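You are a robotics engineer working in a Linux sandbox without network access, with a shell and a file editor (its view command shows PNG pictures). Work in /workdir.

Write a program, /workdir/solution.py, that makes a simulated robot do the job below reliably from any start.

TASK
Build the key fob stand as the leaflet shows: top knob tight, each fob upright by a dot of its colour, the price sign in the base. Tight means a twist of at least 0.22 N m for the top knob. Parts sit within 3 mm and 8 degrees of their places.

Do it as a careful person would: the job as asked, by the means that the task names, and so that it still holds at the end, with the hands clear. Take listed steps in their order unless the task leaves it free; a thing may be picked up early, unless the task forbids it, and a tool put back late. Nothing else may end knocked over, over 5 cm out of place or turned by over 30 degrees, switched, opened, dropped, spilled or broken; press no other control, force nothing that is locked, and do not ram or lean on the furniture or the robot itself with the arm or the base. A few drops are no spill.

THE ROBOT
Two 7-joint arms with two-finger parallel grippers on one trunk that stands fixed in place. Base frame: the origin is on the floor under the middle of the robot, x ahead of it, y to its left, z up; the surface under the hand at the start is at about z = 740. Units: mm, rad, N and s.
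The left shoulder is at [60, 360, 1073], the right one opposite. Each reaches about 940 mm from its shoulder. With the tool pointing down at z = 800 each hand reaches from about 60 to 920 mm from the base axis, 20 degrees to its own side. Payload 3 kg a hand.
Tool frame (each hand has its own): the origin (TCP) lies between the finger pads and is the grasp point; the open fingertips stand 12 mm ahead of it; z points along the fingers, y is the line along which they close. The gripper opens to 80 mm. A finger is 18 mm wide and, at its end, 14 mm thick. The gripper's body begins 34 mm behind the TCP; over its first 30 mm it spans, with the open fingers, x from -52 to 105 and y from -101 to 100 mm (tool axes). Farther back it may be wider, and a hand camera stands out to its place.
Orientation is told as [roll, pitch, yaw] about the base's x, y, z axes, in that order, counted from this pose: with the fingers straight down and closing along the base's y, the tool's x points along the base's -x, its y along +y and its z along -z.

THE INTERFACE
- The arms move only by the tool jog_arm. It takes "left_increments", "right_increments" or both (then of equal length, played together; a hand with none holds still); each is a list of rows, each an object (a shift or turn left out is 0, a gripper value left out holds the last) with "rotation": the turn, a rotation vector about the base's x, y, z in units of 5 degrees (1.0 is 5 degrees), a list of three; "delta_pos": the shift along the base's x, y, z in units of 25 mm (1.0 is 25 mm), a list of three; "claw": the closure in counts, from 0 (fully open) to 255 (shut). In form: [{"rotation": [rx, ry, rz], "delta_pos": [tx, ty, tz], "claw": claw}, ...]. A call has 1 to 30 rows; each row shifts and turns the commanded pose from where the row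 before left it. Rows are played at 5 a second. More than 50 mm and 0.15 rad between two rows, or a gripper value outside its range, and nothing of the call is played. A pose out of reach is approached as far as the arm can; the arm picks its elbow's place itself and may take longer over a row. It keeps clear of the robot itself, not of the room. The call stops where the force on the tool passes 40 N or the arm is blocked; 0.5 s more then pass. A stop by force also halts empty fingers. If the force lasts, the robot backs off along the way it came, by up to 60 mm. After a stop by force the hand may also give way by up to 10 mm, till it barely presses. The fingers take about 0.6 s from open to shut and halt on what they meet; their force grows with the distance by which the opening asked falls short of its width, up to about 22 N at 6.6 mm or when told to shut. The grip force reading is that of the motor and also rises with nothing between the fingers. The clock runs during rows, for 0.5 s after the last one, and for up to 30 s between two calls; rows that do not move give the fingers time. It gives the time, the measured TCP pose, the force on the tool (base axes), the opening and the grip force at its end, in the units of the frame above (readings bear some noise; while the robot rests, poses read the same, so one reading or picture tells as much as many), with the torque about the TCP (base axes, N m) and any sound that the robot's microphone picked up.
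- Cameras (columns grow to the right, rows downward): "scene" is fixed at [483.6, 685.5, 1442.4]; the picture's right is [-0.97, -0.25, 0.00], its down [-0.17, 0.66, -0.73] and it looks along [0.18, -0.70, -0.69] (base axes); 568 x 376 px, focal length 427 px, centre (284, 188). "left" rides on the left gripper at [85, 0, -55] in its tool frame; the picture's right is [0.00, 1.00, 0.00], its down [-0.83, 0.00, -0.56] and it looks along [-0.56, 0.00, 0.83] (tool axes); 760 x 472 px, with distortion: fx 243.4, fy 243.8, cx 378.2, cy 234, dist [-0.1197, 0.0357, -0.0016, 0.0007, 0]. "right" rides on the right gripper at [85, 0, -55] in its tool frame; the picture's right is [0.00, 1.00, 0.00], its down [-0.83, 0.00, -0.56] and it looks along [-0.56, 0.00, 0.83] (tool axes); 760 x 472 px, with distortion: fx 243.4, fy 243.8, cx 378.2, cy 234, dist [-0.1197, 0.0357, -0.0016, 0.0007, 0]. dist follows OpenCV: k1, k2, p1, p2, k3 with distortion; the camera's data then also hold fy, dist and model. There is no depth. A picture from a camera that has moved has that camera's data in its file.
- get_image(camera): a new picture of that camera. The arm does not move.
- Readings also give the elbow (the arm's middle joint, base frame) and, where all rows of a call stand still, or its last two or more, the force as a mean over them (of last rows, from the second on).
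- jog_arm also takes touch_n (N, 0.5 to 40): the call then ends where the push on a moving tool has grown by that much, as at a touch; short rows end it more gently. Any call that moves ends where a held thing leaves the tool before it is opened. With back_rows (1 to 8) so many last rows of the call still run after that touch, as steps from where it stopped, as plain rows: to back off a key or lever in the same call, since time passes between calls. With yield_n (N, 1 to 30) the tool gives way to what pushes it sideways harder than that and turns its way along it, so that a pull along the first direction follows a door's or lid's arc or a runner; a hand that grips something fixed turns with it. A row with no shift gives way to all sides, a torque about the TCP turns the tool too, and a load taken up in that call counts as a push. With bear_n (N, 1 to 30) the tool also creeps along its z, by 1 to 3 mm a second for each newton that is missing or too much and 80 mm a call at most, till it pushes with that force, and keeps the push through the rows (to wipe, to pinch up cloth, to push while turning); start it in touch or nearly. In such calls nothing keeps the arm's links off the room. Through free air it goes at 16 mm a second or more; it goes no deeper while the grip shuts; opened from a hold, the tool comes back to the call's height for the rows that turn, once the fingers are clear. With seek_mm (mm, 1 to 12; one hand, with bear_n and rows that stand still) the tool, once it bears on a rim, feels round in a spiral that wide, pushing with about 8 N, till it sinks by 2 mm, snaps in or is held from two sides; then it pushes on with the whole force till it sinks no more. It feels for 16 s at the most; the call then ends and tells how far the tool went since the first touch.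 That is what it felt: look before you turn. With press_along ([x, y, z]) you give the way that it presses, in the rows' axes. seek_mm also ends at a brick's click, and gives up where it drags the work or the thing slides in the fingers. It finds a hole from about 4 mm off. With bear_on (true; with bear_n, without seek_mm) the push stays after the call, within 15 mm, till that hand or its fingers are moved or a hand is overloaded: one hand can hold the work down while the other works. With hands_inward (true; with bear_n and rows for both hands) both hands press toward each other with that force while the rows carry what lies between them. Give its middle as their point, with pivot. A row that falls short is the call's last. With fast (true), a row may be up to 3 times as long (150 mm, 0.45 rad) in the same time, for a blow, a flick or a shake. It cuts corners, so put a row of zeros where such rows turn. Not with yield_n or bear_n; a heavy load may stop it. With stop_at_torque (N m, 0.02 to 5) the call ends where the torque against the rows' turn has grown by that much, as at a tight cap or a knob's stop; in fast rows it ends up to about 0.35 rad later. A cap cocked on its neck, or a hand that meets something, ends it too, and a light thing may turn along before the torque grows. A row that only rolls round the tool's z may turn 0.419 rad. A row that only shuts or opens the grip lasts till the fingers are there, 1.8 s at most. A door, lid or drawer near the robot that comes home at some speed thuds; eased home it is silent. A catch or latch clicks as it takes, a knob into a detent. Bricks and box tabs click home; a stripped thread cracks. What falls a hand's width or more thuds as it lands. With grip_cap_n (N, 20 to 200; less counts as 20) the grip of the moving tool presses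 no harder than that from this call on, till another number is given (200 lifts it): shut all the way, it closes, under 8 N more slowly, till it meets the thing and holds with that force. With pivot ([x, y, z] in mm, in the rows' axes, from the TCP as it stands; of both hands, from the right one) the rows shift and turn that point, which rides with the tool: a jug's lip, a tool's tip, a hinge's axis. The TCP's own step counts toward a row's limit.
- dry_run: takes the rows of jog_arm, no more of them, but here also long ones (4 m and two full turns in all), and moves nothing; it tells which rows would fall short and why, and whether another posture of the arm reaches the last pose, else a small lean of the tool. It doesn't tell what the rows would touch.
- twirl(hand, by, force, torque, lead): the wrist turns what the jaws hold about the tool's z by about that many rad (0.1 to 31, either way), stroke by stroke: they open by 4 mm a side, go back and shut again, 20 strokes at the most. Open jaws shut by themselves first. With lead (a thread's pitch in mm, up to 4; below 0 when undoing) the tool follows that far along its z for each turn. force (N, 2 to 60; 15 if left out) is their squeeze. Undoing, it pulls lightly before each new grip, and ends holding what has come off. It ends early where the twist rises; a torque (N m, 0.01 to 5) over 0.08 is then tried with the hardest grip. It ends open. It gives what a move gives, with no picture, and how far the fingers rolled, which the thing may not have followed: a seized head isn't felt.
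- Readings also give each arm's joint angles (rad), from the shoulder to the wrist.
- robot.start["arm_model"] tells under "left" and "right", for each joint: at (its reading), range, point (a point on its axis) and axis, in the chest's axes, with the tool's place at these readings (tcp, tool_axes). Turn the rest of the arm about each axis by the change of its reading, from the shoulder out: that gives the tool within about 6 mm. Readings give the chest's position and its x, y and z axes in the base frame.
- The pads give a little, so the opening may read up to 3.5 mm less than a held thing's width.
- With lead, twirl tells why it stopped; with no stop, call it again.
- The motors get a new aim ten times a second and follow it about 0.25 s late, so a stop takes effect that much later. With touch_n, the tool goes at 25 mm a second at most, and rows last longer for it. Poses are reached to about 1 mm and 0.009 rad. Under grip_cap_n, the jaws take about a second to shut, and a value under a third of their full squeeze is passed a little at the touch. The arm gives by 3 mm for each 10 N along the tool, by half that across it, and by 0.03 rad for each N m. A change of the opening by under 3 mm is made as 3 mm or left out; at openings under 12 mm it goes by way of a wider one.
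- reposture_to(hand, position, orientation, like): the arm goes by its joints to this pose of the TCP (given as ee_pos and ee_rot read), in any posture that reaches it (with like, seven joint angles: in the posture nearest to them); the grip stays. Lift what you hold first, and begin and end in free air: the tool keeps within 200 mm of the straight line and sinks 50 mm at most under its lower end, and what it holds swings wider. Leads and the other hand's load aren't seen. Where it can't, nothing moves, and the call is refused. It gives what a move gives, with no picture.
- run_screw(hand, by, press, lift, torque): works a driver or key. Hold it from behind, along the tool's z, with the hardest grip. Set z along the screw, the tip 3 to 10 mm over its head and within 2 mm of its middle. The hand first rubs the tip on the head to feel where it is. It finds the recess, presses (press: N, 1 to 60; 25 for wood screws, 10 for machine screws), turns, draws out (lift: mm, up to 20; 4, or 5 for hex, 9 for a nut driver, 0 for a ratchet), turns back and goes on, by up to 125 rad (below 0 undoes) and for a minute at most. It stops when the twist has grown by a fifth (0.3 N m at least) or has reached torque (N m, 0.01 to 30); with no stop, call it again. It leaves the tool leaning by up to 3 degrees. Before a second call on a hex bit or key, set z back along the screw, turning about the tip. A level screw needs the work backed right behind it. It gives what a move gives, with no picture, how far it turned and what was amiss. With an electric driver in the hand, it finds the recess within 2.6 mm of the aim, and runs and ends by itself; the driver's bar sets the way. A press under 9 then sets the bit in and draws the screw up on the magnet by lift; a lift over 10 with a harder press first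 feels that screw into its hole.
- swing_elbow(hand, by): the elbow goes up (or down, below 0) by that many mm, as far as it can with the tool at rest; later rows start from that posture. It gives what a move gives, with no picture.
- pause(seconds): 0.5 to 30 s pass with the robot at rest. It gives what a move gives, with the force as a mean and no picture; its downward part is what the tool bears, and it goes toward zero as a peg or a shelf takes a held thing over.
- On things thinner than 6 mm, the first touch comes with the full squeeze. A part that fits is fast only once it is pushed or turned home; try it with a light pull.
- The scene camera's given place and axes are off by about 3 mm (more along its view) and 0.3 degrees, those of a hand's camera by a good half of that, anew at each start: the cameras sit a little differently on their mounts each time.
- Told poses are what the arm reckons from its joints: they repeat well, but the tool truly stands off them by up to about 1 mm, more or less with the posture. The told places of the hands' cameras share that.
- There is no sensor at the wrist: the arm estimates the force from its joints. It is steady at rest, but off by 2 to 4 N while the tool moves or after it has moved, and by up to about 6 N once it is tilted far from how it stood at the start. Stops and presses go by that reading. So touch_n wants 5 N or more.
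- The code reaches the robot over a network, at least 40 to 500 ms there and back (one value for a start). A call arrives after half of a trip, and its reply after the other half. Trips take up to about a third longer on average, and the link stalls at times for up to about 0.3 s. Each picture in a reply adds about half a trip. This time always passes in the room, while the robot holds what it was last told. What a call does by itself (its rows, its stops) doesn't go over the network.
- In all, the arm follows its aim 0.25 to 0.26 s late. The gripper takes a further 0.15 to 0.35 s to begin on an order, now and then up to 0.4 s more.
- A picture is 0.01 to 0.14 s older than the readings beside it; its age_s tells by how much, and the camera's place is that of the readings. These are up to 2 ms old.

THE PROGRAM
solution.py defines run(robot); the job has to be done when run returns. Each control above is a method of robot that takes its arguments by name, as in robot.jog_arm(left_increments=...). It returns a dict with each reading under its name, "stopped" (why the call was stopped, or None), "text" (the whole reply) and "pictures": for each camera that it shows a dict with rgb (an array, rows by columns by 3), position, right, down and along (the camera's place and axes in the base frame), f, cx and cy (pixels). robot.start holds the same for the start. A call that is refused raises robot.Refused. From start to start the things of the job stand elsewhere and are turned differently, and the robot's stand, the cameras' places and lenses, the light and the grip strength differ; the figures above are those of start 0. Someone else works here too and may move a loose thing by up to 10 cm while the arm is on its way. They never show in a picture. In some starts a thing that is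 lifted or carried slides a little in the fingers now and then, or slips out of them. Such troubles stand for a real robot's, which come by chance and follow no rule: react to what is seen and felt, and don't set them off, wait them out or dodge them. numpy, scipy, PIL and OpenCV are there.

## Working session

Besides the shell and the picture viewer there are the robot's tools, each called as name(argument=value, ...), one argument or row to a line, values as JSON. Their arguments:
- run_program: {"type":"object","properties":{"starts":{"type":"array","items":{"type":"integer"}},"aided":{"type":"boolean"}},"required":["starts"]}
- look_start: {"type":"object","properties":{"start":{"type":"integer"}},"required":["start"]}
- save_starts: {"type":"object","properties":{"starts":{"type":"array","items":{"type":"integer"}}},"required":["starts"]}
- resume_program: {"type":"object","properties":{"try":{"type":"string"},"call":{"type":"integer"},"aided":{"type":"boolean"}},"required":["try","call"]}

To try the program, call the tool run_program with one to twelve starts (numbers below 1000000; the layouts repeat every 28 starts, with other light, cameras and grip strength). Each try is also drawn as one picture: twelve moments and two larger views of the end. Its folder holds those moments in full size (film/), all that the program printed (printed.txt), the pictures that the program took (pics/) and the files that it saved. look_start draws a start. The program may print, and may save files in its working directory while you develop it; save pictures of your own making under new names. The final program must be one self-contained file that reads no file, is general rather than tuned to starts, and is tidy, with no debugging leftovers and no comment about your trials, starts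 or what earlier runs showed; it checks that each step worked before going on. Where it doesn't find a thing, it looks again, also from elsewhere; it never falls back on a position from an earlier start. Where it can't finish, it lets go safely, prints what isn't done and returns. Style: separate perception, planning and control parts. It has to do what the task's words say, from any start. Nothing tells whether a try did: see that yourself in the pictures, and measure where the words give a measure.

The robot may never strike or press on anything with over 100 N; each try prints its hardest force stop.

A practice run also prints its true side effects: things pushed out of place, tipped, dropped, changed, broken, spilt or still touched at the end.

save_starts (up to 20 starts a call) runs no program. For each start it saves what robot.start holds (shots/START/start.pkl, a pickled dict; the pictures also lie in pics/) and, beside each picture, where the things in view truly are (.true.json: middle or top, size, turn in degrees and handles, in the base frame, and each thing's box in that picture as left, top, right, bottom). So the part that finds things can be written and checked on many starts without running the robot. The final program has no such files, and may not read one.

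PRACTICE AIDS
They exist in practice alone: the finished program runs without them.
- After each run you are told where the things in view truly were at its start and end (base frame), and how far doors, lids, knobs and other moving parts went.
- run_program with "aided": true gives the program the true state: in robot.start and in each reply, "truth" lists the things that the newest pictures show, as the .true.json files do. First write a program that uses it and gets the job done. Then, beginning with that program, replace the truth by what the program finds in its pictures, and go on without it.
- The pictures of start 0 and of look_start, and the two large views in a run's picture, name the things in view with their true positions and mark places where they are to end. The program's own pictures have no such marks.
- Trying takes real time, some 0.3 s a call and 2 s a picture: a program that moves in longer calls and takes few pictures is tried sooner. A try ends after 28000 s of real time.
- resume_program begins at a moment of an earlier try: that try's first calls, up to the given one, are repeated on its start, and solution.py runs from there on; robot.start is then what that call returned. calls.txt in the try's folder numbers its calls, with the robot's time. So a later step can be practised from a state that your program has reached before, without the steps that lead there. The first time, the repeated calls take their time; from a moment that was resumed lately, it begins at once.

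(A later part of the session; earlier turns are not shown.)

```bash
cd /workdir && cat src/a_model.py src/b_perception.py | head -c 29500
```

```text
"""Builds the key fob stand of the leaflet with two arms and their hand cameras.

Sections: geometry, model of the parts, perception, planning, control, the job.
Lengths are in mm, angles in degrees, poses are 4 x 4 matrices in the base frame.
"""
import itertools
from dataclasses import dataclass, field, replace
from functools import cached_property, lru_cache

import cv2
import numpy as np
from scipy import ndimage
from scipy.spatial.transform import Rotation

# =============================================================================
# Geometry
# =============================================================================

UP = np.array([0.0, 0.0, 1.0])


def shift(x=0.0, y=0.0, z=0.0):
    pose = np.eye(4)
    pose[:3, 3] = x, y, z
    return pose


def turn(axis, angle):
    i, j = {"x": (1, 2), "y": (2, 0), "z": (0, 1)}[axis]
    cos, sin = np.cos(np.radians(angle)), np.sin(np.radians(angle))
    pose = np.eye(4)
    pose[[i, i, j, j], [i, j, i, j]] = cos, -sin, sin, cos
    return pose


def motion(step):
    """The pose for a shift (first three numbers) and a rotation vector (last three)."""
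    pose = shift(*step[:3])
    pose[:3, :3] = Rotation.from_rotvec(step[3:], degrees=True).as_matrix()
    return pose


def step_between(start, end):
    """Shift and rotation vector, in base axes, that lead from one pose to another."""
    spin = Rotation.from_matrix(end[:3, :3] @ start[:3, :3].T).as_rotvec(degrees=True)
    return end[:3, 3] - start[:3, 3], spin


def raised(pose, height):
    return shift(z=height) @ pose


def apply(pose, points):
    return points @ pose[:3, :3].T + pose[:3, 3]


def placed(poses, points):
    """The points at each of many poses."""
    return np.float32(points) @ np.float32(poses[:, :3, :3].transpose(0, 2, 1)) + np.float32(poses[:, None, :3, 3])


def inverse(pose):
    return np.linalg.inv(pose)


def length(vectors):
    return np.sqrt(np.einsum("...i,...i", vectors, vectors))


def unit(vectors):
    return vectors / np.maximum(length(vectors), 1e-9)[..., None]


def wrap(angle, period=360.0):
    return (angle + period / 2) % period - period / 2


def bearing(vectors):
    return np.degrees(np.arctan2(vectors[..., 1], vectors[..., 0]))


def levelled(pose):
    return shift(*pose[:3, 3]) @ turn("z", bearing(pose[:3, 0]))


def tilt(pose):
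    return np.degrees(np.arccos(np.clip(pose[2, 2], -1, 1)))


# =============================================================================
# Model of the parts and of the hand
# =============================================================================

TABLE_Z = 740.0

# Mean and spread of (log brightness, log red/green, log green/blue), relative to the table top.
TONES = {
    "table": ((0.0, 0.0, 0.0), (0.5, 0.06, 0.07)),
    "pad": ((-1.2, 0.05, 0.08), (0.4, 0.06, 0.07)),
    "white": ((0.8, 0.07, 0.1), (0.25, 0.06, 0.06)),
    "walnut": ((-0.6, 0.33, 0.25), (0.5, 0.09, 0.09)),
    "beech": ((0.1, 0.22, 0.36), (0.55, 0.06, 0.09)),
    "orange": ((-0.4, 0.66, 0.65), (0.55, 0.13, 0.2)),
    "yellow": ((-0.2, 0.3, 1.2), (0.55, 0.1, 0.35)),
    "red": ((-0.5, 0.85, 0.2), (0.6, 0.25, 0.12)),
    "blue": ((-0.4, -0.25, -0.38), (0.6, 0.17, 0.16)),
    "green": ((-0.4, -0.35, 0.48), (0.6, 0.22, 0.15)),
    "bore": ((-2.1, 0.4, 0.3), (0.4, 0.25, 0.3)),
    "slot": ((-0.9, 0.28, 0.46), (0.3, 0.06, 0.09)),
}
COLOURS = list(TONES)
TONE_MEANS = np.array([mean for mean, _ in TONES.values()], np.float32)
TONE_SPREADS = np.array([spread for _, spread in TONES.values()], np.float32)
TABLE = COLOURS.index("table")
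PLAIN = [COLOURS.index(name) for name in ("table", "pad")]
HOLLOW = [COLOURS.index(name) for name in ("bore", "slot")]
UNKNOWN = -1


@dataclass(eq=False)
class Solid:
    """A box, or a cylinder about its z axis. One without thickness is a mark on a surface."""
    frame: np.ndarray
    half: np.ndarray
    colour: int
    round: bool

    @property
    def is_mark(self):
        return self.half[2] < 0.1

    def edges(self, spacing, eye=None):
        """Points and tangents along the edges, and along the outline as seen from `eye`."""
        points, tangents = [], []

        def line(middle, axis):
            count = int(np.clip(2 * self.half[axis] / spacing, 1, 60))
            along = np.outer((np.arange(count) + 0.5) * 2 / count - 1, np.eye(3)[axis])
            points.append(middle + along * self.half)
            tangents.append(np.tile(np.eye(3)[axis], (count, 1)))

        ends = (0,) if self.is_mark else (-1, 1)
        if self.round:
            radius = self.half[0]
            count = 4 * int(np.clip(np.pi * radius / 2 / spacing, 2, 40))
            angles = np.arange(count) * 2 * np.pi / count
            ring = np.c_[np.cos(angles), np.sin(angles), 0 * angles]
            for end in ends:
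                points.append(radius * ring + end * self.half[2] * UP)
                tangents.append(np.cross(UP, ring))
            if eye is not None:
                eye = apply(inverse(self.frame), eye)
                aside = np.arccos(radius / max(length(eye[:2]), radius))
                angles = np.arctan2(eye[1], eye[0]) + np.array([-aside, aside])
            for angle in angles if self.half[2] > spacing else ():
                line(radius * np.array([np.cos(angle), np.sin(angle), 0]), 2)
        else:
            for side, end in itertools.product((-1, 1), ends):
                line(self.half * (0, side, end), 0)
                line(self.half * (side, 0, end), 1)
                if end:
                    line(self.half * (side, end, 0), 2)
        return apply(self.frame, np.vstack(points)), np.vstack(tangents) @ self.frame[:3, :3].T

    def surface(self, spacing):
        ticks = [np.linspace(-1, 1, int(2 * half / spacing) + 2) for half in self.half]
        cube = np.stack(np.meshgrid(*ticks), -1).reshape(-1, 3)
        cube = cube[np.abs(cube).max(1) == 1]
        if self.round:
            cube[:, :2] = unit(cube[:, :2]) * np.abs(cube[:, :2]).max(1, keepdims=True)
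        return apply(self.frame, cube * self.half)


def box(colour, xs, ys, zs, frame=np.eye(4), round=False):
    """Each extent is a (low, high) pair, or a size that is centred on zero."""
    spans = np.array([(-s / 2, s / 2) if np.isscalar(s) else sorted(s) for s in (xs, ys, zs)], float)
    colour = UNKNOWN if colour is None else COLOURS.index(colour)
    return Solid(frame @ shift(*spans.mean(1)), np.ptp(spans, axis=1) / 2, colour, round)


def cylinder(colour, diameter, zs, frame=np.eye(4)):
    return box(colour, diameter, diameter, zs, frame, round=True)


def mark(z):
    return z - 0.05, z + 0.05


@dataclass(eq=False)
class Body:
    """A rigid thing. Its origin is under its middle, and z is up when it stands as it should."""
    name: str
    solids: list
    height: float = 0.0
    symmetry: float = 360.0    # it looks the same after this turn about z; 0 for round things
    reversible: bool = False   # it looks the same upside down
    grip_width: float = 0.0
    grip_height: float = 0.0
    delicacy: float = 1.0      # how much it matters that it is set down gently
    pose: np.ndarray = field(default_factory=shift)
    riders: list = field(default_factory=list)

    def family(self):
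        return [self] + [body for rider in self.riders for body in rider.family()]

    def move_to(self, pose):
        change = pose @ inverse(self.pose)
        for body in self.family():
            body.pose = change @ body.pose

    def surface(self, spacing):
        return apply(self.pose, np.vstack([solid.surface(spacing) for solid in self.solids if not solid.is_mark]))

    @property
    def middle(self):
        return apply(self.pose, UP * self.height / 2)

    @property
    def flat(self):
        return self.solids[0].half[0] < 5

    @property
    def tipped(self):
        return bool(tilt(self.pose) > 6)


BASE_THICKNESS, POST_TOP, STUD_TOP, KNOB_THREAD = 24.0, 200.0, 215.0, 6.0
DISC_THICKNESS, SLOT_DEPTH = 16.0, 12.0
RACK_THICKNESS, RACK_FLOOR = 14.0, 4.0
SIGN_SLOT = shift(x=-118.0, z=BASE_THICKNESS - SLOT_DEPTH)
UPRIGHT_DISC = turn("y", 90)
# Colour: tier, distance of the slots from the post, distance of the dots, bearing of the first.
FOB_PLACES = {
    "red": ("large tier", 76.0, 64.0, 0),
    "blue": ("large tier", 76.0, 64.0, 45),
    "green": ("small tier", 40.0, 28.0, 0),
}


def make_base():
    """The origin is under the post, and the sign's slot lies toward -x."""
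    return Body("base", [
        box("walnut", (-135, 75), 150, (0, BASE_THICKNESS)),
        box("bore", 7.7, 51, mark(SLOT_DEPTH), SIGN_SLOT),
        box("beech", 14, 14, (BASE_THICKNESS, POST_TOP)),
        cylinder(None, 6, (POST_TOP, STUD_TOP)),
    ], STUD_TOP, grip_width=14, grip_height=POST_TOP - 16)


def make_sleeve(name, colour, height):
    solids = [cylinder(colour, 32, (0, height))] + [cylinder("bore", 20.1, mark(z)) for z in (0, height)]
    return Body(name, solids, height, symmetry=0, reversible=True, grip_width=32,
                grip_height=max(height - 6, 18))


def make_tier(name, diameter):
    solids = [cylinder("beech", diameter, (0, DISC_THICKNESS)),
              cylinder("beech", 34, (DISC_THICKNESS, 30)),
              box("slot", 14.5, 14.5, mark(30))]
    for colour, (tier, slot, dot, first) in FOB_PLACES.items():
        for angle in range(first, 360, 90) if tier == name else ():
            solids.append(box("slot", 7.7, 29, mark(DISC_THICKNESS), turn("z", angle) @ shift(slot)))
            solids.append(cylinder(colour, 9, mark(DISC_THICKNESS), turn("z", angle) @ shift(dot)))
    return Body(name, solids, 30, symmetry=90, grip_width=34, grip_height=32, delicacy=3)


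def make_knob():
    solids = [cylinder("walnut", 36, (1, 22)), cylinder("walnut", 33, (0, 24))]
    return Body("knob", solids, 24, symmetry=0, grip_width=36, grip_height=17)


def make_fob(colour):
    """Like the sign, it faces along x. It has a ring on top and an emblem on each face."""
    return Body(f"{colour} fob", [
        box(colour, 7, 28, (0, 32)),
        cylinder(colour, 28, 7, shift(z=32) @ UPRIGHT_DISC),
        cylinder(None, 21, 2.5, shift(z=57.5) @ UPRIGHT_DISC),
        *(cylinder(None, 15, mark(face), shift(z=28) @ UPRIGHT_DISC) for face in (-3.5, 3.5)),
    ], 68, symmetry=180, grip_width=28, grip_height=39)


def make_rack():
    rack = Body("rack", [box("beech", 156, 180, (0, RACK_THICKNESS))], RACK_THICKNESS, pose=np.eye(4))
    for (column, colour), row in itertools.product(enumerate(FOB_PLACES), range(4)):
        fob = make_fob(colour)
        fob.pose = shift(40 * row - 60, 62 - 62 * column, RACK_FLOOR)
        rack.riders.append(fob)
    return rack


def make_holder():
    sign = Body("sign", [box("yellow", 7, 50, (0, 40))], 40, symmetry=180, grip_width=50, grip_height=34,
                pose=shift(z=RACK_FLOOR))
    return Body("holder", [box("beech", 36, 72, (0, RACK_THICKNESS))], RACK_THICKNESS, symmetry=180,
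                pose=np.eye(4), riders=[sign])


def make_hand(opening, pose=np.eye(4)):
    """The gripper with its camera and the arm's last link, in the tool frame."""
    gap = opening / 2
    solids = [box(None, 42, 206, (-100, -34)),
              box(None, (-52, -21), 36, (-80, -46)),
              box(None, (77, 113), 28, (-83, -49)),
              box(None, (21, 55), 28, (-100, -80)),
              box(None, (55, 80), 28, (-92, -68)),
              cylinder(None, 92, (-260, -105)),
              box(None, 70, (0, 100), (-165, -120)),
              box(None, 40, (-100, 0), (-125, -100))]
    for side in (-1, 1):
        solids.append(box(None, 18, (side * gap, side * (gap + 14)), (-10, 12)))
        solids.append(box(None, 21, (side * (gap + 3), side * (gap + 27)), (-34, -10)))
    return Body("hand", solids, pose=pose)


def make_pads(opening, pose):
    """The camera's side of the dark finger pads; their uneven faces and their roots are masked."""
    gap, solids = opening / 2, []
    for side in (-1, 1):
        solids.append(box("pad", (0, 8.75), (side * (gap + 0.5), side * (gap + 9.4)), (-7, 9.5)))
        solids.append(box(None, 19, (side * (gap - 1), side * (gap + 1.5)), (-8, 10)))
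        solids.append(box(None, 19, (side * (gap - 1), side * (gap + 14)), (-10, -4)))
    return Body("pads", solids, pose=pose)


class Scene:
    """The solids of some bodies where they stand now, for casting rays and taking distances."""

    def __init__(self, bodies):
        self.solids = [solid for body in bodies for solid in body.solids]
        frames = np.array([body.pose @ solid.frame for body in bodies for solid in body.solids])
        self.axes, self.centres = frames[:, :3, :3], frames[:, :3, 3]
        self.half = np.array([solid.half for solid in self.solids])
        self.round = np.array([solid.round for solid in self.solids])
        self.colours = np.array([solid.colour for solid in self.solids] + [TABLE])

    def cast(self, origin, directions):
        """Depth and index of the solid that each ray meets first; -1 stands for the table behind."""
        toward = self.centres - origin
        near = (toward @ directions.T) ** 2 > (length(toward) ** 2 - length(self.half) ** 2)[:, None]
        solid, ray = np.nonzero(near)
        start = np.einsum("sji,sj->si", self.axes, -toward)[solid]
        heading = np.einsum("kji,kj->ki", self.axes[solid], directions[ray]) + 1e-12
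        half, round = self.half[solid], self.round[solid]
        middle, spread = -start / heading, half / np.abs(heading)
        speed = (heading[round, :2] ** 2).sum(1)
        closest = -(start[round, :2] * heading[round, :2]).sum(1) / speed
        chord = closest ** 2 - ((start[round, :2] ** 2).sum(1) - half[round, 0] ** 2) / speed
        middle[round, :2] = closest[:, None]
        spread[round, :2] = (np.sign(chord) * np.sqrt(np.abs(chord)))[:, None]
        entry, leave = (middle - spread).max(1), (middle + spread).min(1)
        hits = np.flatnonzero((entry > 0) & (entry < leave))
        hits = hits[np.argsort(-entry[hits])]
        depth, first = np.full(len(directions), np.inf), np.full(len(directions), -1)
        depth[ray[hits]], first[ray[hits]] = entry[hits], solid[hits]
        return depth, first

    def covers(self, point, margin=5.0):
        local = np.einsum("sji,sj->si", self.axes, point - self.centres)
        local[self.round, :2] = length(local[self.round, :2])[:, None]
        return bool((np.abs(local) < self.half + margin).all(1).any())


# =============================================================================
# Perception
# =============================================================================

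CELL = 3.0
SIGHTED, SUPPORTED = 0.42, 0.38
RESTING_BONUS = 0.06    # a part is likelier to lie or stand than to lean
# How far a thing may be off, along and about each axis.
ROUGH, FINE, LYING = (2.5, 2.5, 1, 0.2, 0.2, 2.5), (1, 1, 0.4, 0.1, 0.1, 1.5), (2.5, 2.5, 0, 0, 0, 5)
WORK_AREA = (330.0, 1140.0, -690.0, 750.0)
TONE_WEIGHTS = np.array([1 / 0.45, 1 / 0.08, 1 / 0.1], np.float32)


def camera_pose(picture):
    left, _, right = np.linalg.svd(np.array([picture["right"], picture["down"], picture["along"]], float))
    pose = shift(*picture["position"])
    pose[:3, :3] = (left @ right).T
    return pose


class View:
    """One picture of a hand camera, with the hand that took it."""

    def __init__(self, picture, hand, mount_error=np.zeros(3), table_tone=np.zeros(3)):
        pose = camera_pose(picture)
        self.axes = pose[:3, :3].T
        self.origin = pose[:3, 3] + hand.pose[:3, :3] @ mount_error
        self.focal = np.array([picture["f"], picture.get("fy", picture["f"])])
        self.centre = np.array([picture["cx"], picture["cy"]])
        self.distortion = np.array(picture.get("dist", np.zeros(5)), float)
        self.hand = hand
        self.rgb = cv2.GaussianBlur(np.asarray(picture["rgb"], np.float32), (0, 0), 0.6)
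        self.table_tone = np.float32(table_tone)

    def project(self, points):
        """Pixel of each point; points that the lens cannot see land far outside the picture."""
        local = (points - self.origin) @ self.axes.T
        depth = np.maximum(local[..., 2], 1.0)
        x, y = np.clip(local[..., 0] / depth, -9, 9), np.clip(local[..., 1] / depth, -9, 9)
        k1, k2, p1, p2, k3 = self.distortion
        r2 = x * x + y * y
        gain = 1 + r2 * (k1 + r2 * (k2 + r2 * k3))
        bent = np.stack([x * gain + 2 * p1 * x * y + p2 * (r2 + 2 * x * x),
                         y * gain + 2 * p2 * x * y + p1 * (r2 + 2 * y * y)], -1)
        return bent * self.focal + self.centre

    def shows(self, pixels, border=3):
        rows, columns = self.rgb.shape[:2]
        return np.all((pixels > border) & (pixels < np.array([columns, rows]) - 1 - border), axis=-1)

    def tones(self, rgb):
        red, green, blue = np.moveaxis(np.log(np.maximum(rgb, 0) + 4), -1, 0)
        return np.stack([(red + green + blue) / 3, red - green, green - blue], -1) - self.table_tone

    @cached_property
    def colour_odds(self):
        """For each colour, how likely each pixel is to show it."""
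        tones = self.tones(self.rgb)
        odds = np.array([(1 + length((tones - mean) / spread) ** 2 / 8) ** -5
                         for mean, spread in zip(TONE_MEANS, TONE_SPREADS)])
        odds /= odds.sum(0) + 0.002
        odds[[COLOURS.index("walnut"), COLOURS.index("beech")]] += odds[HOLLOW]
        return odds

    def render(self, bodies, colours=()):
        """Pictures of how far away the bodies are, and of where they show each colour; both a little wide."""
        rows, columns = self.rgb.shape[:2]
        pixels = np.stack(np.meshgrid(np.arange(1, columns + 1, 3), np.arange(1, rows + 1, 3)), -1)
        flat = cv2.undistortPoints(((pixels - self.centre) / self.focal).reshape(-1, 1, 2), np.eye(3), self.distortion)
        scene = Scene(bodies)
        depth, solid = scene.cast(self.origin, unit(np.c_[flat[:, 0], np.ones(len(flat))]) @ self.axes)
        nearness, *shown = (ndimage.maximum_filter(np.float32(layer).reshape(pixels.shape[:2]), 3)
                            .repeat(3, 0).repeat(3, 1)[:rows, :columns]
                            for layer in [-depth] + [scene.colours[solid] == colour for colour in colours])
        return -nearness, shown

    @cached_property
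    def behind_hand(self):
        return np.uint8(np.isfinite(self.render([self.hand])[0]))


class Camera:
    """A hand's camera. It learns how it sits on its mount from the finger pads that it sees."""

    def __init__(self, picture, tool):
        self.to_tool = inverse(camera_pose(picture)) @ tool
        self.mount_error, self.table_tone = np.zeros(3), np.zeros(3)

    def view(self, picture, opening):
        hand = make_hand(opening, camera_pose(picture) @ self.to_tool)
        return View(picture, hand, self.mount_error, self.table_tone)

    def calibrate(self, shots):
        """`shots` are pictures of the table, each with the opening of the fingers."""
        errors, tones = [], []
        for picture, opening in shots:
            pads = make_pads(opening, camera_pose(picture) @ self.to_tool)
            view = View(picture, Body("no hand", [], pose=pads.pose))
            pose, support = fit(pads, [view], [], (4, 4, 4, 0, 0, 0), pads.pose)
            errors.append((support, -apply(inverse(pads.pose), pose[:3, 3])))
            xs, ys = np.mgrid[520:900:6, -200:200:6]
            pixels = view.project(np.stack([xs, ys + 0.6 * view.origin[1], np.full(xs.shape, TABLE_Z)], -1))
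            tones.append(view.tones(sample(view.rgb, pixels))[view.shows(pixels)])
        best = max(support for support, _ in errors)
        self.mount_error = np.median([error for support, error in errors if support >= 0.85 * best], 0)
        tones = np.vstack(tones)
        self.table_tone = np.percentile(tones, 30, axis=0)
        for _ in range(5):
            apart = length(tones[:, 1:] - self.table_tone[1:])
            self.table_tone = np.median(tones[apart <= np.percentile(apart, 40)], 0)


def sample(image, pixels, how=cv2.INTER_LINEAR):
    return cv2.remap(image, pixels.astype(np.float32), None, how, borderMode=cv2.BORDER_REPLICATE)


@dataclass
class Edges:
    """Points on a model's visible edges, and the edges of the picture found across each of them."""
    points: np.ndarray
    gradient: np.ndarray    # pixels across the edge for each mm that the point moves
    offsets: np.ndarray     # of the three likeliest picture edges, in pixels
    quality: np.ndarray     # 0 to 1: how well their change of colour agrees with the model's


def visible_edges(view, bodies, scene):
    """Points and tangents of the edges with a different colour on each side, and those colours."""
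    points, tangents = [], []
    for body in bodies:
        eye = apply(inverse(body.pose), view.origin)
        for solid in body.solids:
            if solid.colour != UNKNOWN:
                local, along = solid.edges(3 * length(eye - solid.frame[:3, 3]) / view.focal[0], eye)
                points.append(apply(body.pose, local))
                tangents.append(along @ body.pose[:3, :3].T)
    points, tangents = np.vstack(points), np.vstack(tangents)
    sight, distance = unit(points - view.origin), length(points - view.origin)
    across = unit(np.cross(tangents, sight))
    rays = sight + np.array([-2, -0.2, 0.2, 2])[:, None, None] * across / view.focal[0]
    depth, solid = (found.reshape(4, -1) for found in scene.cast(view.origin, unit(rays).reshape(-1, 3)))
    colour = scene.colours[solid]
    keep = (view.shows(view.project(points), 8) & (colour != UNKNOWN).all(0) & (depth[1:3].min(0) > distance - 4)
            & (colour[0] == colour[1]) & (colour[1] != colour[2]) & (colour[2] == colour[3]))
    return points[keep], tangents[keep], colour[0, keep], colour[3, keep]


def measure_edges(view, bodies, scene, reach):
    """Looks up to `reach` mm to either side of each visible edge of the bodies."""
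    points, tangents, before, after = visible_edges(view, bodies, scene)
    if not len(points):
        return Edges(*[np.zeros((0, 3))] * 4)
    pixels = view.project(points)
    along = unit(view.project(points + 0.1 * tangents) - pixels)
    normal = np.c_[along[:, 1], -along[:, 0]]
    gradient = np.stack([((view.project(points + 0.1 * axis) - pixels) * normal).sum(1) * 10
                         for axis in np.eye(3)], 1)
    span = np.ceil(np.clip(reach * np.percentile(length(gradient), 80), 3, 30)) + 2
    steps = np.arange(-span, span + 0.1, 0.5)
    line = pixels[:, None] + steps[:, None] * normal[:, None]
    profile = np.mean([sample(view.rgb, line + aside * along[:, None], cv2.INTER_CUBIC) for aside in (-1, 0, 1)], 0)
    slope = length(profile[:, 4:-2] - profile[:, 2:-4])
    low, middle, high = slope[:, :-2], slope[:, 1:-1], slope[:, 2:]
    offsets = steps[4:-4] + 0.25 * (low - high) / np.minimum(low + high - 2 * middle, -1e-6)
    tones = view.tones(profile) * TONE_WEIGHTS
    wanted = (TONE_MEANS[after] - TONE_MEANS[before]) * TONE_WEIGHTS
    agreement = np.einsum("nsc,nc->ns", tones[:, 8:] - tones[:, :-8], wanted / (wanted ** 2).sum(1)[:, None])
    peak = middle >= ndimage.maximum_filter1d(slope, 7, axis=1)[:, 1:-1]
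    quality = np.clip(agreement / 0.45, 0, 1) ** 2 * peak * (middle > 2)
    best = np.argsort(np.abs(steps[4:-4]) * 0.3 / span - quality, axis=1)[:, :3]
    quality = np.take_along_axis(quality, best, 1)
    return Edges(points, gradient, np.take_along_axis(offsets, best, 1) * (quality > 0), quality)


def solve_edges(edges, frame, spread, so_far, window):
    """The small motion, in `frame`, that lays the model's edges on those found, and how well each lies."""
    pull = edges.gradient @ frame[:3, :3]
    jacobian = np.c_[pull, np.radians(np.cross(apply(inverse(frame), edges.points), pull))]
    prior = np.diag(1 / np.maximum(spread, 1e-3) ** 2)
    step, weight = np.zeros(6), np.zeros(len(pull))
    for width in np.geomspace(max(window, 0.6), 0.6, 12):
        miss = (edges.offsets - (jacobian @ step)[:, None]) / width
        likely = edges.quality * np.exp(-0.5 * miss ** 2)
        likely /= likely.sum(1, keepdims=True) + 0.1
        weight, trust = likely.sum(1), 1 / max(width, 1.0) ** 2
        step = np.linalg.solve(trust * jacobian.T @ (weight[:, None] * jacobian) + prior,
                               trust * jacobian.T @ (likely * edges.offsets).sum(1) - prior @ so_far)
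    return step, weight


def fit(body, views, others, spread, frame=None):
    """Fits a body and its riders to the pictures, without moving it.

    `spread` tells how far it may be off along and about the axes of `frame` (by default those of
    the base, at the body). Gives the pose and the share of the visible edges that bear it out.
    """
    family, start, spread = body.family(), body.pose, np.array(spread, float)
    frame = shift(*start[:3, 3]) if frame is None else frame
    others = [other for other in others if other not in family]
    total, reach, weight = np.zeros(6), 2 * spread[:3].max() + 1, ()
    for _ in range(5):
        found = [measure_edges(view, family, Scene(family + others + [view.hand]), reach) for view in views]
        edges = Edges(*(np.vstack([getattr(one, name) for one in found]) for name in Edges.__annotations__))
        if len(edges.points) < 8:
            weight = ()
            break
        step, weight = solve_edges(edges, frame, spread, total, reach * np.median(length(edges.gradient)) / 2)
        total += step
        body.move_to(frame @ motion(total) @ inverse(frame) @ start)
        reach = max(reach / 3, 1.5)
        if length(step) < 0.25:
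            break
    pose = body.pose
    body.move_to(start)
    return pose, float(np.mean(weight)) if len(weight) else 0.0


class TopView:
    """Several pictures laid over one grid of the table, at any height."""

    def __init__(self, views, area=WORK_AREA, cell=CELL):
        self.views, self.cell = views, cell
        self.grid = np.stack(np.mgrid[area[0]:area[1]:cell, area[2]:area[3]:cell], -1)
        self._sights, self._layers = {}, {}

    def sights(self, z):
        """For each picture: the pixel of each cell, its distance, and whether it is in sight."""
        if z not in self._sights:
            points = np.dstack([self.grid, np.full(self.grid.shape[:2], z)])
            self._sights[z] = []
            for view in self.views:
                pixels = np.float32(view.project(points))
                seen = view.shows(pixels) & (sample(view.behind_hand, pixels, cv2.INTER_NEAREST) == 0)
                self._sights[z].append((view, pixels, np.float32(length(points - view.origin)), seen))
        return self._sights[z]

    def layer(self, z, colour):
        """How likely each cell at that height is to be of that colour, and how likely not to be."""
        if (z, colour) not in self._layers:
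            total, weights, least = 0.0, 1e-6, 1.0
            for view, pixels, distance, seen in self.sights(z):
                odds, weight = sample(view.colour_odds[colour], pixels), seen * (300 / distance) ** 3
                total, weights = total + weight * odds, weights + weight
                least = np.where(seen, np.minimum(least, odds), least)
            self._layers[z, colour] = np.float32(total / weights), np.float32(1 - (least + total / weights) / 2)
        return self._layers[z, colour]

    def probes(self, body):
        """Cells, counted from the body's origin: a weighted group within each colour, and one around it."""
        scene, origin = Scene(body.family()), body.pose[:3, 3]
        span = int((length(scene.centres - origin) + length(scene.half)).max() / self.cell) + 4
        cells = np.stack(np.mgrid[-span:span + 1, -span:span + 1], -1)
        rays = unit(np.dstack([cells * self.cell, np.full(cells.shape[:2], -1e5)])).reshape(-1, 3)
        depth, solid = scene.cast(origin + 1e5 * UP, rays)
        level = 4 * np.round(np.maximum(scene.centres[solid, 2], origin[2] + 1e5 + depth * rays[:, 2] - 4) / 4)
        gap, nearest = ndimage.distance_transform_edt(solid.reshape(cells.shape[:2]) < 0, self.cell, True, True)
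        colour, level = (a.reshape(gap.shape)[tuple(nearest)] for a in (scene.colours[solid], level))

        def choose(mask, outside):
            chosen = tuple(np.random.default_rng(0).permutation(np.argwhere(mask))[:20].T)
            return [(*probe, outside) for probe in zip(cells[chosen], level[chosen], colour[chosen])]

        within = []
        for one in set(colour.ravel()) - {UNKNOWN, *HOLLOW}:
            inset = ndimage.distance_transform_edt((colour == one) & (gap == 0))
            group = choose((inset > 0) & (np.abs(inset - min(2, inset.max())) < 0.7), False)
            within.append((group, np.sqrt((inset > 0).sum())))
        return within, choose((np.abs(gap - 6) < 2) & (colour != UNKNOWN), True)

    def vote(self, probes):
        total = np.zeros(self.grid.shape[:2], np.float32)
        rows, columns = total.shape
        for (down, right), z, colour, outside in probes:
            total[max(-down, 0):max(rows - down, 0), max(-right, 0):max(columns - right, 0)] += \
                self.layer(z, colour)[outside][max(down, 0):max(rows + down, 0), max(right, 0):max(columns + right, 0)]
        return total / len(probes)

    def proposals(self, body, attitudes):
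        """The likeliest poses of the body: one of the attitudes, shifted over the table."""
        start = body.pose
        best, choice = np.zeros(self.grid.shape[:2]), np.zeros(self.grid.shape[:2], int)
        for in
```

```bash
cd /workdir && cat src/a_model.py src/b_perception.py | tail -c +29400
```

```text
      best, choice = np.zeros(self.grid.shape[:2]), np.zeros(self.grid.shape[:2], int)
        for index, attitude in enumerate(attitudes):
            body.move_to(attitude)
            within, around = self.probes(body)
            votes, weights = zip(*((np.log(self.vote(group) + 0.01), weight) for group, weight in within))
            score = np.exp(np.average(votes, 0, weights)) * self.vote(around)
            choice[score > best] = index
            best = np.maximum(best, score)
        body.move_to(start)
        peaks = np.argwhere((best == ndimage.maximum_filter(best, int(24 / self.cell))) & (best > 0.4 * best.max()))
        peaks = sorted(map(tuple, peaks), key=lambda peak: -best[peak])
        return [(best[peak], shift(*self.grid[peak]) @ attitudes[choice[peak]]) for peak in peaks]

    def sightings(self, body, attitudes, others, count=5):
        """Proposals fitted to the pictures, each with a score from 0 to 1, the best first."""
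        start, found = body.pose, []
        for score, pose in self.proposals(body, attitudes):
            body.move_to(pose)
            if len(found) < count and not (others and Scene(others).covers(body.middle)):
                pose, support = fit(body, self.views, others, (4, 4, 0, 0, 0, 5))
                found.append((np.sqrt(score * support), pose))
        body.move_to(start)
        return sorted(found, key=lambda sighting: -sighting[0])

    def clutter(self, bodies):
        """How high each cell may be filled by things that are neither the table nor these bodies."""
        depths = [view.render(bodies)[0] for view in self.views]
        levels = (3, 12, 24, 36, 48, 66, 90, 130, 190, 280)
        height, filled = np.zeros(self.grid.shape[:2]), np.ones(self.grid.shape[:2], bool)
        for level, above in zip(levels, levels[1:]):
            strange, plain = 0, 0
            for (view, pixels, distance, seen), depth in zip(self.sights(TABLE_Z + level), depths):
                known = sample(depth, pixels, cv2.INTER_NEAREST)
                odd = np.isinf(known) & (sample(view.colour_odds[PLAIN].sum(0), pixels) < 0.5)
                strange, plain = strange + (seen & odd), plain + (seen & ~odd & (known > distance))
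            solid = ndimage.binary_opening((strange >= 2) & (4 * plain < strange))
            filled &= ndimage.binary_closing(solid, iterations=2) | solid
            height[filled] = above
        return height


def skin(body):
    """Points spread evenly over a body, counted from its middle, with the way they face and their colours."""
    scene = Scene([replace(body, pose=shift(z=-body.height / 2))])
    size = max(body.height / 2, *body.solids[0].half)
    square = np.mgrid[-size:size:body.solids[0].half[1] / 3.5, -size:size:body.solids[0].half[1] / 3.5].reshape(2, -1).T + 1
    found = []
    for axis, side in itertools.product(range(3), (-1, 1)):
        normal = side * np.eye(3)[axis]
        rays = unit(np.insert(square, axis, 0, 1) - 1e4 * normal)
        depth, solid = scene.cast(1e4 * normal, rays)
        found += [(1e4 * normal + reach * ray, normal, colour) for reach, ray, colour in zip(depth, rays, scene.colours[solid])
                  if np.isfinite(reach) and colour != UNKNOWN]
    return tuple(map(np.array, zip(*found)))


class Hunt:
    """Looks for a part, in any attitude, where the pictures show colours that nothing else explains."""

    def __init__(self, part, views, others):
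        self.part, self.views, self.others = part, views, others
        self.points, self.normals, colours = skin(part)
        self.palette, self.colours = np.unique(colours, return_inverse=True)
        self.layers = []
        for view in views:
            depth, explained = view.render(others + [view.hand], self.palette)
            self.layers.append((view, depth, view.colour_odds[self.palette] * (2 - np.array(explained)) - 1))

    def evidence(self, points, colours):
        """For each picture: from -1 to 1, whether it bears out these colours at the points; and the way to its camera."""
        for view, depth, gains in self.layers:
            pixels, sight = view.project(points), view.origin - points
            seen = view.shows(pixels)
            columns, rows = np.moveaxis(np.where(seen[..., None], pixels + 0.5, 0).astype(int), -1, 0)
            yield gains[colours, rows, columns] * (seen & (length(sight) < depth[rows, columns] + 4)), unit(sight)

    def scores(self, poses):
        """The area, in all pictures, that bears out each pose of the part's middle; and the whole area."""
        points, normals = placed(poses, self.points), self.normals @ poses[:, :3, :3].transpose(0, 2, 1)
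        score, area = 0.0, 0.0
        for gains, sight in self.evidence(points, self.colours):
            facing = np.maximum(np.einsum("npi,npi->np", normals, sight), 0)
            score = score + (facing * np.where(points[..., 2] < TABLE_Z - 3, -1, gains)).sum(1)
            area = area + facing.sum(1)
        return score, area

    def patches(self, area):
        """Points at which the pictures agree on a patch of the part's main colour."""
        levels = TABLE_Z + np.array([5, 12, 20, 30, 42, 54, 66, 82, 100, 125, 150, 175, 205])
        grid = np.stack(np.meshgrid(np.arange(*area[:2], 5), np.arange(*area[2:], 5), levels, indexing="ij"), -1)
        main = np.searchsorted(self.palette, self.part.solids[0].colour)
        votes = ndimage.gaussian_filter(sum(gains for gains, _ in self.evidence(grid, main)),
                                        (self.part.solids[0].half[1] / 14,) * 2 + (0,))
        peaks = (votes == ndimage.maximum_filter(votes, (13, 13, 5))) & (votes > max(0.4 * votes.max(), 0))
        return grid[peaks][np.argsort(-votes[peaks])[:4]]

    def climb(self, point):
        """The poses near this point that explain most, found by trial from many attitudes."""
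        random = np.random.default_rng(0)

        def jolted(poses, distance, angle):
            poses = poses.copy()
            poses[:, :3, 3] += random.normal(0, distance, (len(poses), 3))
            poses[:, :3, :3] @= Rotation.from_rotvec(random.normal(0, angle, (len(poses), 3)), degrees=True).as_matrix()
            return poses

        lying = [turn("y", 90) @ turn("z", roll) for roll in (0, 90)]
        poses = np.array([shift(*point) @ turn("z", heading) @ attitude
                          for heading in range(0, 360, 3) for attitude in (np.eye(4), *lying)])
        poses = np.vstack([jolted(poses, 7, 5), jolted(poses, 7, 30)])
        for count, size in zip(np.geomspace(60, 6, 24).astype(int), np.geomspace(5, 0.5, 24)):
            poses = poses[np.argsort(-self.scores(poses)[0])[:count]]
            trials = np.array([poses] + [jolted(poses, size, 3 * size) for _ in range(240 // count)])
            best = self.scores(trials.reshape(-1, 4, 4))[0].reshape(-1, count).argmax(0)
            poses = trials[best, np.arange(count)]
        return poses

    def proposals(self, area):
        for poses in map(self.climb, self.patches(area)):
            score, whole = self.scores(poses)
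            poses = poses[score > 0.2 * whole] @ shift(z=-self.part.height / 2)
            if self.part.symmetry == 90:
                poses = [pose @ turn("z", angle) for pose in poses[:1] for angle in range(0, 90, 8)]
            yield from poses

    def sighting(self, pose, spread, bonus=0.0):
        """The pose as fitted to the pictures, after a score from 0 to 1."""
        trial = replace(self.part, pose=pose, riders=[])
        pose, support = fit(trial, self.views, self.others, spread, shift(*trial.middle))
        score, whole = self.scores((pose @ shift(z=trial.height / 2))[None])
        return float(np.sqrt(max(score[0] / whole[0], 0) * support)) + bonus, pose


def righted(part, pose, square=False):
    """A round part gets a level y axis and, if it may, its top end up. `square` makes its steepest axis plumb."""
    axes = pose[:3, :3]
    if not part.symmetry:
        axis = axes[:, 2] * (-1 if part.reversible and axes[2, 2] < 0 else 1)
        across = unit(np.cross(UP, axis) + (0, 1e-6, 0))
        axes = np.c_[np.cross(across, axis), across, axis]
    if square:
        steepest = axes[:, np.argmax(np.abs(axes[2]))]
        axes = Rotation.align_vectors(UP, steepest * np.sign(steepest[2]))[0].as_matrix() @ axes
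    pose = shift(*apply(pose, UP * part.height / 2))
    pose[:3, :3] = axes
    return pose @ shift(z=-part.height / 2)


def standing(body):
    """The attitudes in which a body can stand on the table."""
    return [shift(z=TABLE_Z) @ turn("z", angle) for angle in np.arange(0, body.symmetry or 1, 6)]


def presence(body, views, others):
    """From 0 to 1: do the colours bear out that the body is there? None where it is out of sight."""
    others = [other for other in others if other is not body]
    points, with_it, without_it = body.surface(max(body.solids[0].half) / 7), [], []
    for view in views:
        pixels, rays = view.project(points), unit(points - view.origin)
        scenes = Scene(others + [view.hand, body]), Scene(others + [view.hand])
        there, gone = (scene.colours[scene.cast(view.origin, rays)[1]] for scene in scenes)
        telling = view.shows(pixels) & (there != gone) & (gone != UNKNOWN) & ~np.isin(there, [UNKNOWN, *HOLLOW])
        columns, rows = np.round(pixels[telling]).astype(int).T
        with_it.extend(view.colour_odds[there[telling], rows, columns])
        without_it.extend(view.colour_odds[gone[telling], rows, columns])
    return float(np.mean(np.array(with_it) > np.maximum(without_it, 0.2))) if len(with_it) >= 12 else None


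def outline(points):
    return cv2.convexHull(np.float32(points[:, :2]))[:, 0]


class Bench:
    """What is known of the things on the table."""

    def __init__(self):
        self.base, self.rack, self.holder = make_base(), make_rack(), make_holder()
        self.stack = [make_sleeve("short sleeve", "walnut", 20), make_tier("large tier", 190),
                      make_sleeve("long sleeve", "walnut", 54), make_tier("small tier", 112),
                      make_sleeve("orange sleeve", "orange", 44), make_knob()]
        self.knob, self.fobs, self.sign = self.stack[-1], list(self.rack.riders), self.holder.riders[0]
        self.parts = [*self.stack, *self.fobs, self.sign]
        self.bodies = [self.base, self.rack, self.holder, *self.parts]
        self.clutter = []       # outlines of strange things, each with the height of its top
        self.table = None       # an outline within which there surely is table

    def named(self, name):
        return next(body for body in self.bodies if body.name == name)

    def besides(self, body):
        family = body.family() if body else []
        return [other for other in self.bodies if other not in family]

    def host_of(self, body):
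        return next((host for host in self.bodies if body in host.riders), None)

    def whole_of(self, body):
        host = self.host_of(body)
        return self.whole_of(host) if host else body

    def set_host(self, body, host):
        for other in self.bodies:
            other.riders = [rider for rider in other.riders if rider is not body] + [body] * (other is host)

    def survey(self, views):
        """Finds all things, the big ones and the surest first; returns those that it cannot find."""
        top, found = TopView(views), []
        things = [self.base, self.rack, self.holder, *self.stack]
        for round_ones in (False, True):
            known = [body for thing in found for body in thing.family()]
            sightings = [(score, pose, body) for body in things if (body.symmetry == 0) == round_ones
                         for score, pose in top.sightings(body, standing(body), known)]
            for score, pose, body in sorted(sightings, key=lambda sighting: -sighting[0]):
                taken = any(length(pose[:3, 3] - other.pose[:3, 3]) < 28 for other in found)
                if score > SIGHTED and body not in found and not taken:
                    body.move_to(pose)
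                    found.append(body)
        if len(found) == len(things):
            self.table = outline(np.vstack([thing.surface(10) for thing in things]))
            self.map_clutter(views)
        return [thing for thing in things if thing not in found]

    def map_clutter(self, views):
        top = TopView(views, cell=6)
        heights = top.clutter(self.bodies)
        # A flat patch of strange colour looks tall as well, but a rack is set up with room for a hand.
        for body in [*self.fobs, self.sign]:
            heights[length(top.grid - body.pose[:2, 3]) < 135] = 0
        self.clutter = [(top.grid[contour[:, 0, 1], contour[:, 0, 0]], TABLE_Z + height)
                        for height in np.unique(heights[heights > 0])
                        for contour in cv2.findContours(np.uint8(heights >= height), cv2.RETR_EXTERNAL,
                                                        cv2.CHAIN_APPROX_SIMPLE)[0]]

    def refine(self, body, views):
        """Measures a body that is about where it is thought to be; tells whether it is there."""
        pose, support = fit(body, views, self.bodies, LYING if body.tipped else FINE if self.host_of(body) else ROUGH)
        if support >= SUPPORTED:
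            body.move_to(pose)
        return support >= SUPPORTED

    def sits(self, part, view):
        """Whether a part is seen where it is thought to be; by its colour, if it shows no edges there."""
        pose, support = fit(part, [view], self.bodies, (1, 1, 3, 1, 1, 2))
        if not support:
            return (presence(part, [view], self.bodies) or 0) > 0.6
        offset, spin = step_between(part.pose, pose)
        return support >= SUPPORTED and length(offset) < 5.5 and length(spin) < 7

    def missing(self, view):
        """The loose parts that the picture shows to be gone from their places."""
        shares = {part: presence(part, [view], self.bodies) for part in self.parts if not self.host_of(part)}
        return [part for part, share in shares.items() if share is not None and share < 0.1]

    def grip_seen(self, part, view, grip):
        """The grip as the picture shows it, or None where the part is too far off to be made out."""
        frame = levelled(view.hand.pose)
        pose, support = fit(part, [view], self.bodies, (0.3, 0.3, 3, 0.3, 0.3, 0.3), frame)
        swung, swung_support = fit(part, [view], self.bodies, (2, 0.3, 3, 0.3, 5, 0.5), frame)
        if swung_support > support + 0.15:
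            pose, support = swung, swung_support
        offset, spin = step_between(part.pose, pose)
        if support < SUPPORTED / 2:
            return None
        return inverse(pose) @ view.hand.pose if length(offset) > 2.5 or length(spin) > 2.5 else grip

    def search(self, body, views, around, radius):
        """Looks for a body around a point; tells whether it is found."""
        area = np.clip(np.repeat(around[:2], 2) + np.array([-1, 1, -1, 1]) * radius,
                       np.repeat(WORK_AREA[::2], 2), np.repeat(WORK_AREA[1::2], 2))
        sightings = [] if body.flat else TopView(views, area).sightings(body, standing(body), self.besides(body))
        if body in self.parts:
            sightings = self.hunt(body, views, area, [pose for _, pose in sightings[:2]])
        score, pose = max(sightings + [(0, None)], key=lambda sighting: sighting[0])
        if score > SIGHTED:
            if body in self.parts:
                pose, host = self.resting(body, righted(body, pose), 0)
                self.set_host(body, host)
            body.move_to(pose)
        return score > SIGHTED

    def hunt(self, part, views, area, likely):
        """Sightings of a part in any attitude. One in which it lies or stands squarely is preferred."""
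        hunt = Hunt(part, views, self.besides(part))
        free = [hunt.sighting(pose, (2, 2, 2, 6, 6, 6)) for pose in hunt.proposals(area)]
        likely = likely + [self.resting(part, righted(part, pose, square=True), 6)[0] for _, pose in free]
        square = [hunt.sighting(pose, LYING, RESTING_BONUS) for pose in likely]
        if self.host_of(part) and not part.tipped:
            square.append(hunt.sighting(part.pose, FINE, 2 * RESTING_BONUS))
        return [(score, pose) for score, pose in free + square
                if replace(part, pose=pose).surface(8)[:, 2].min() > TABLE_Z - 5]

    def resting(self, part, pose, gap):
        """The pose brought up out of what is under the part, or down on it by at most `gap`; and what that is."""
        trial, floor, host = replace(part, pose=pose), TABLE_Z, None
        for other in self.besides(part):
            depth = Scene([other]).cast(trial.middle, -UP[None])[0][0]
            if other.symmetry and not other.flat and depth < 40 and trial.middle[2] - depth > floor:
                floor, host = trial.middle[2] - depth, other
        height = trial.surface(4)[:, 2].min() - floor
        on_post = length((trial.middle - self.base.middle)[:2]) < 8
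        return raised(pose, -height * (-5 < height < gap)), self.base if on_post else host
```

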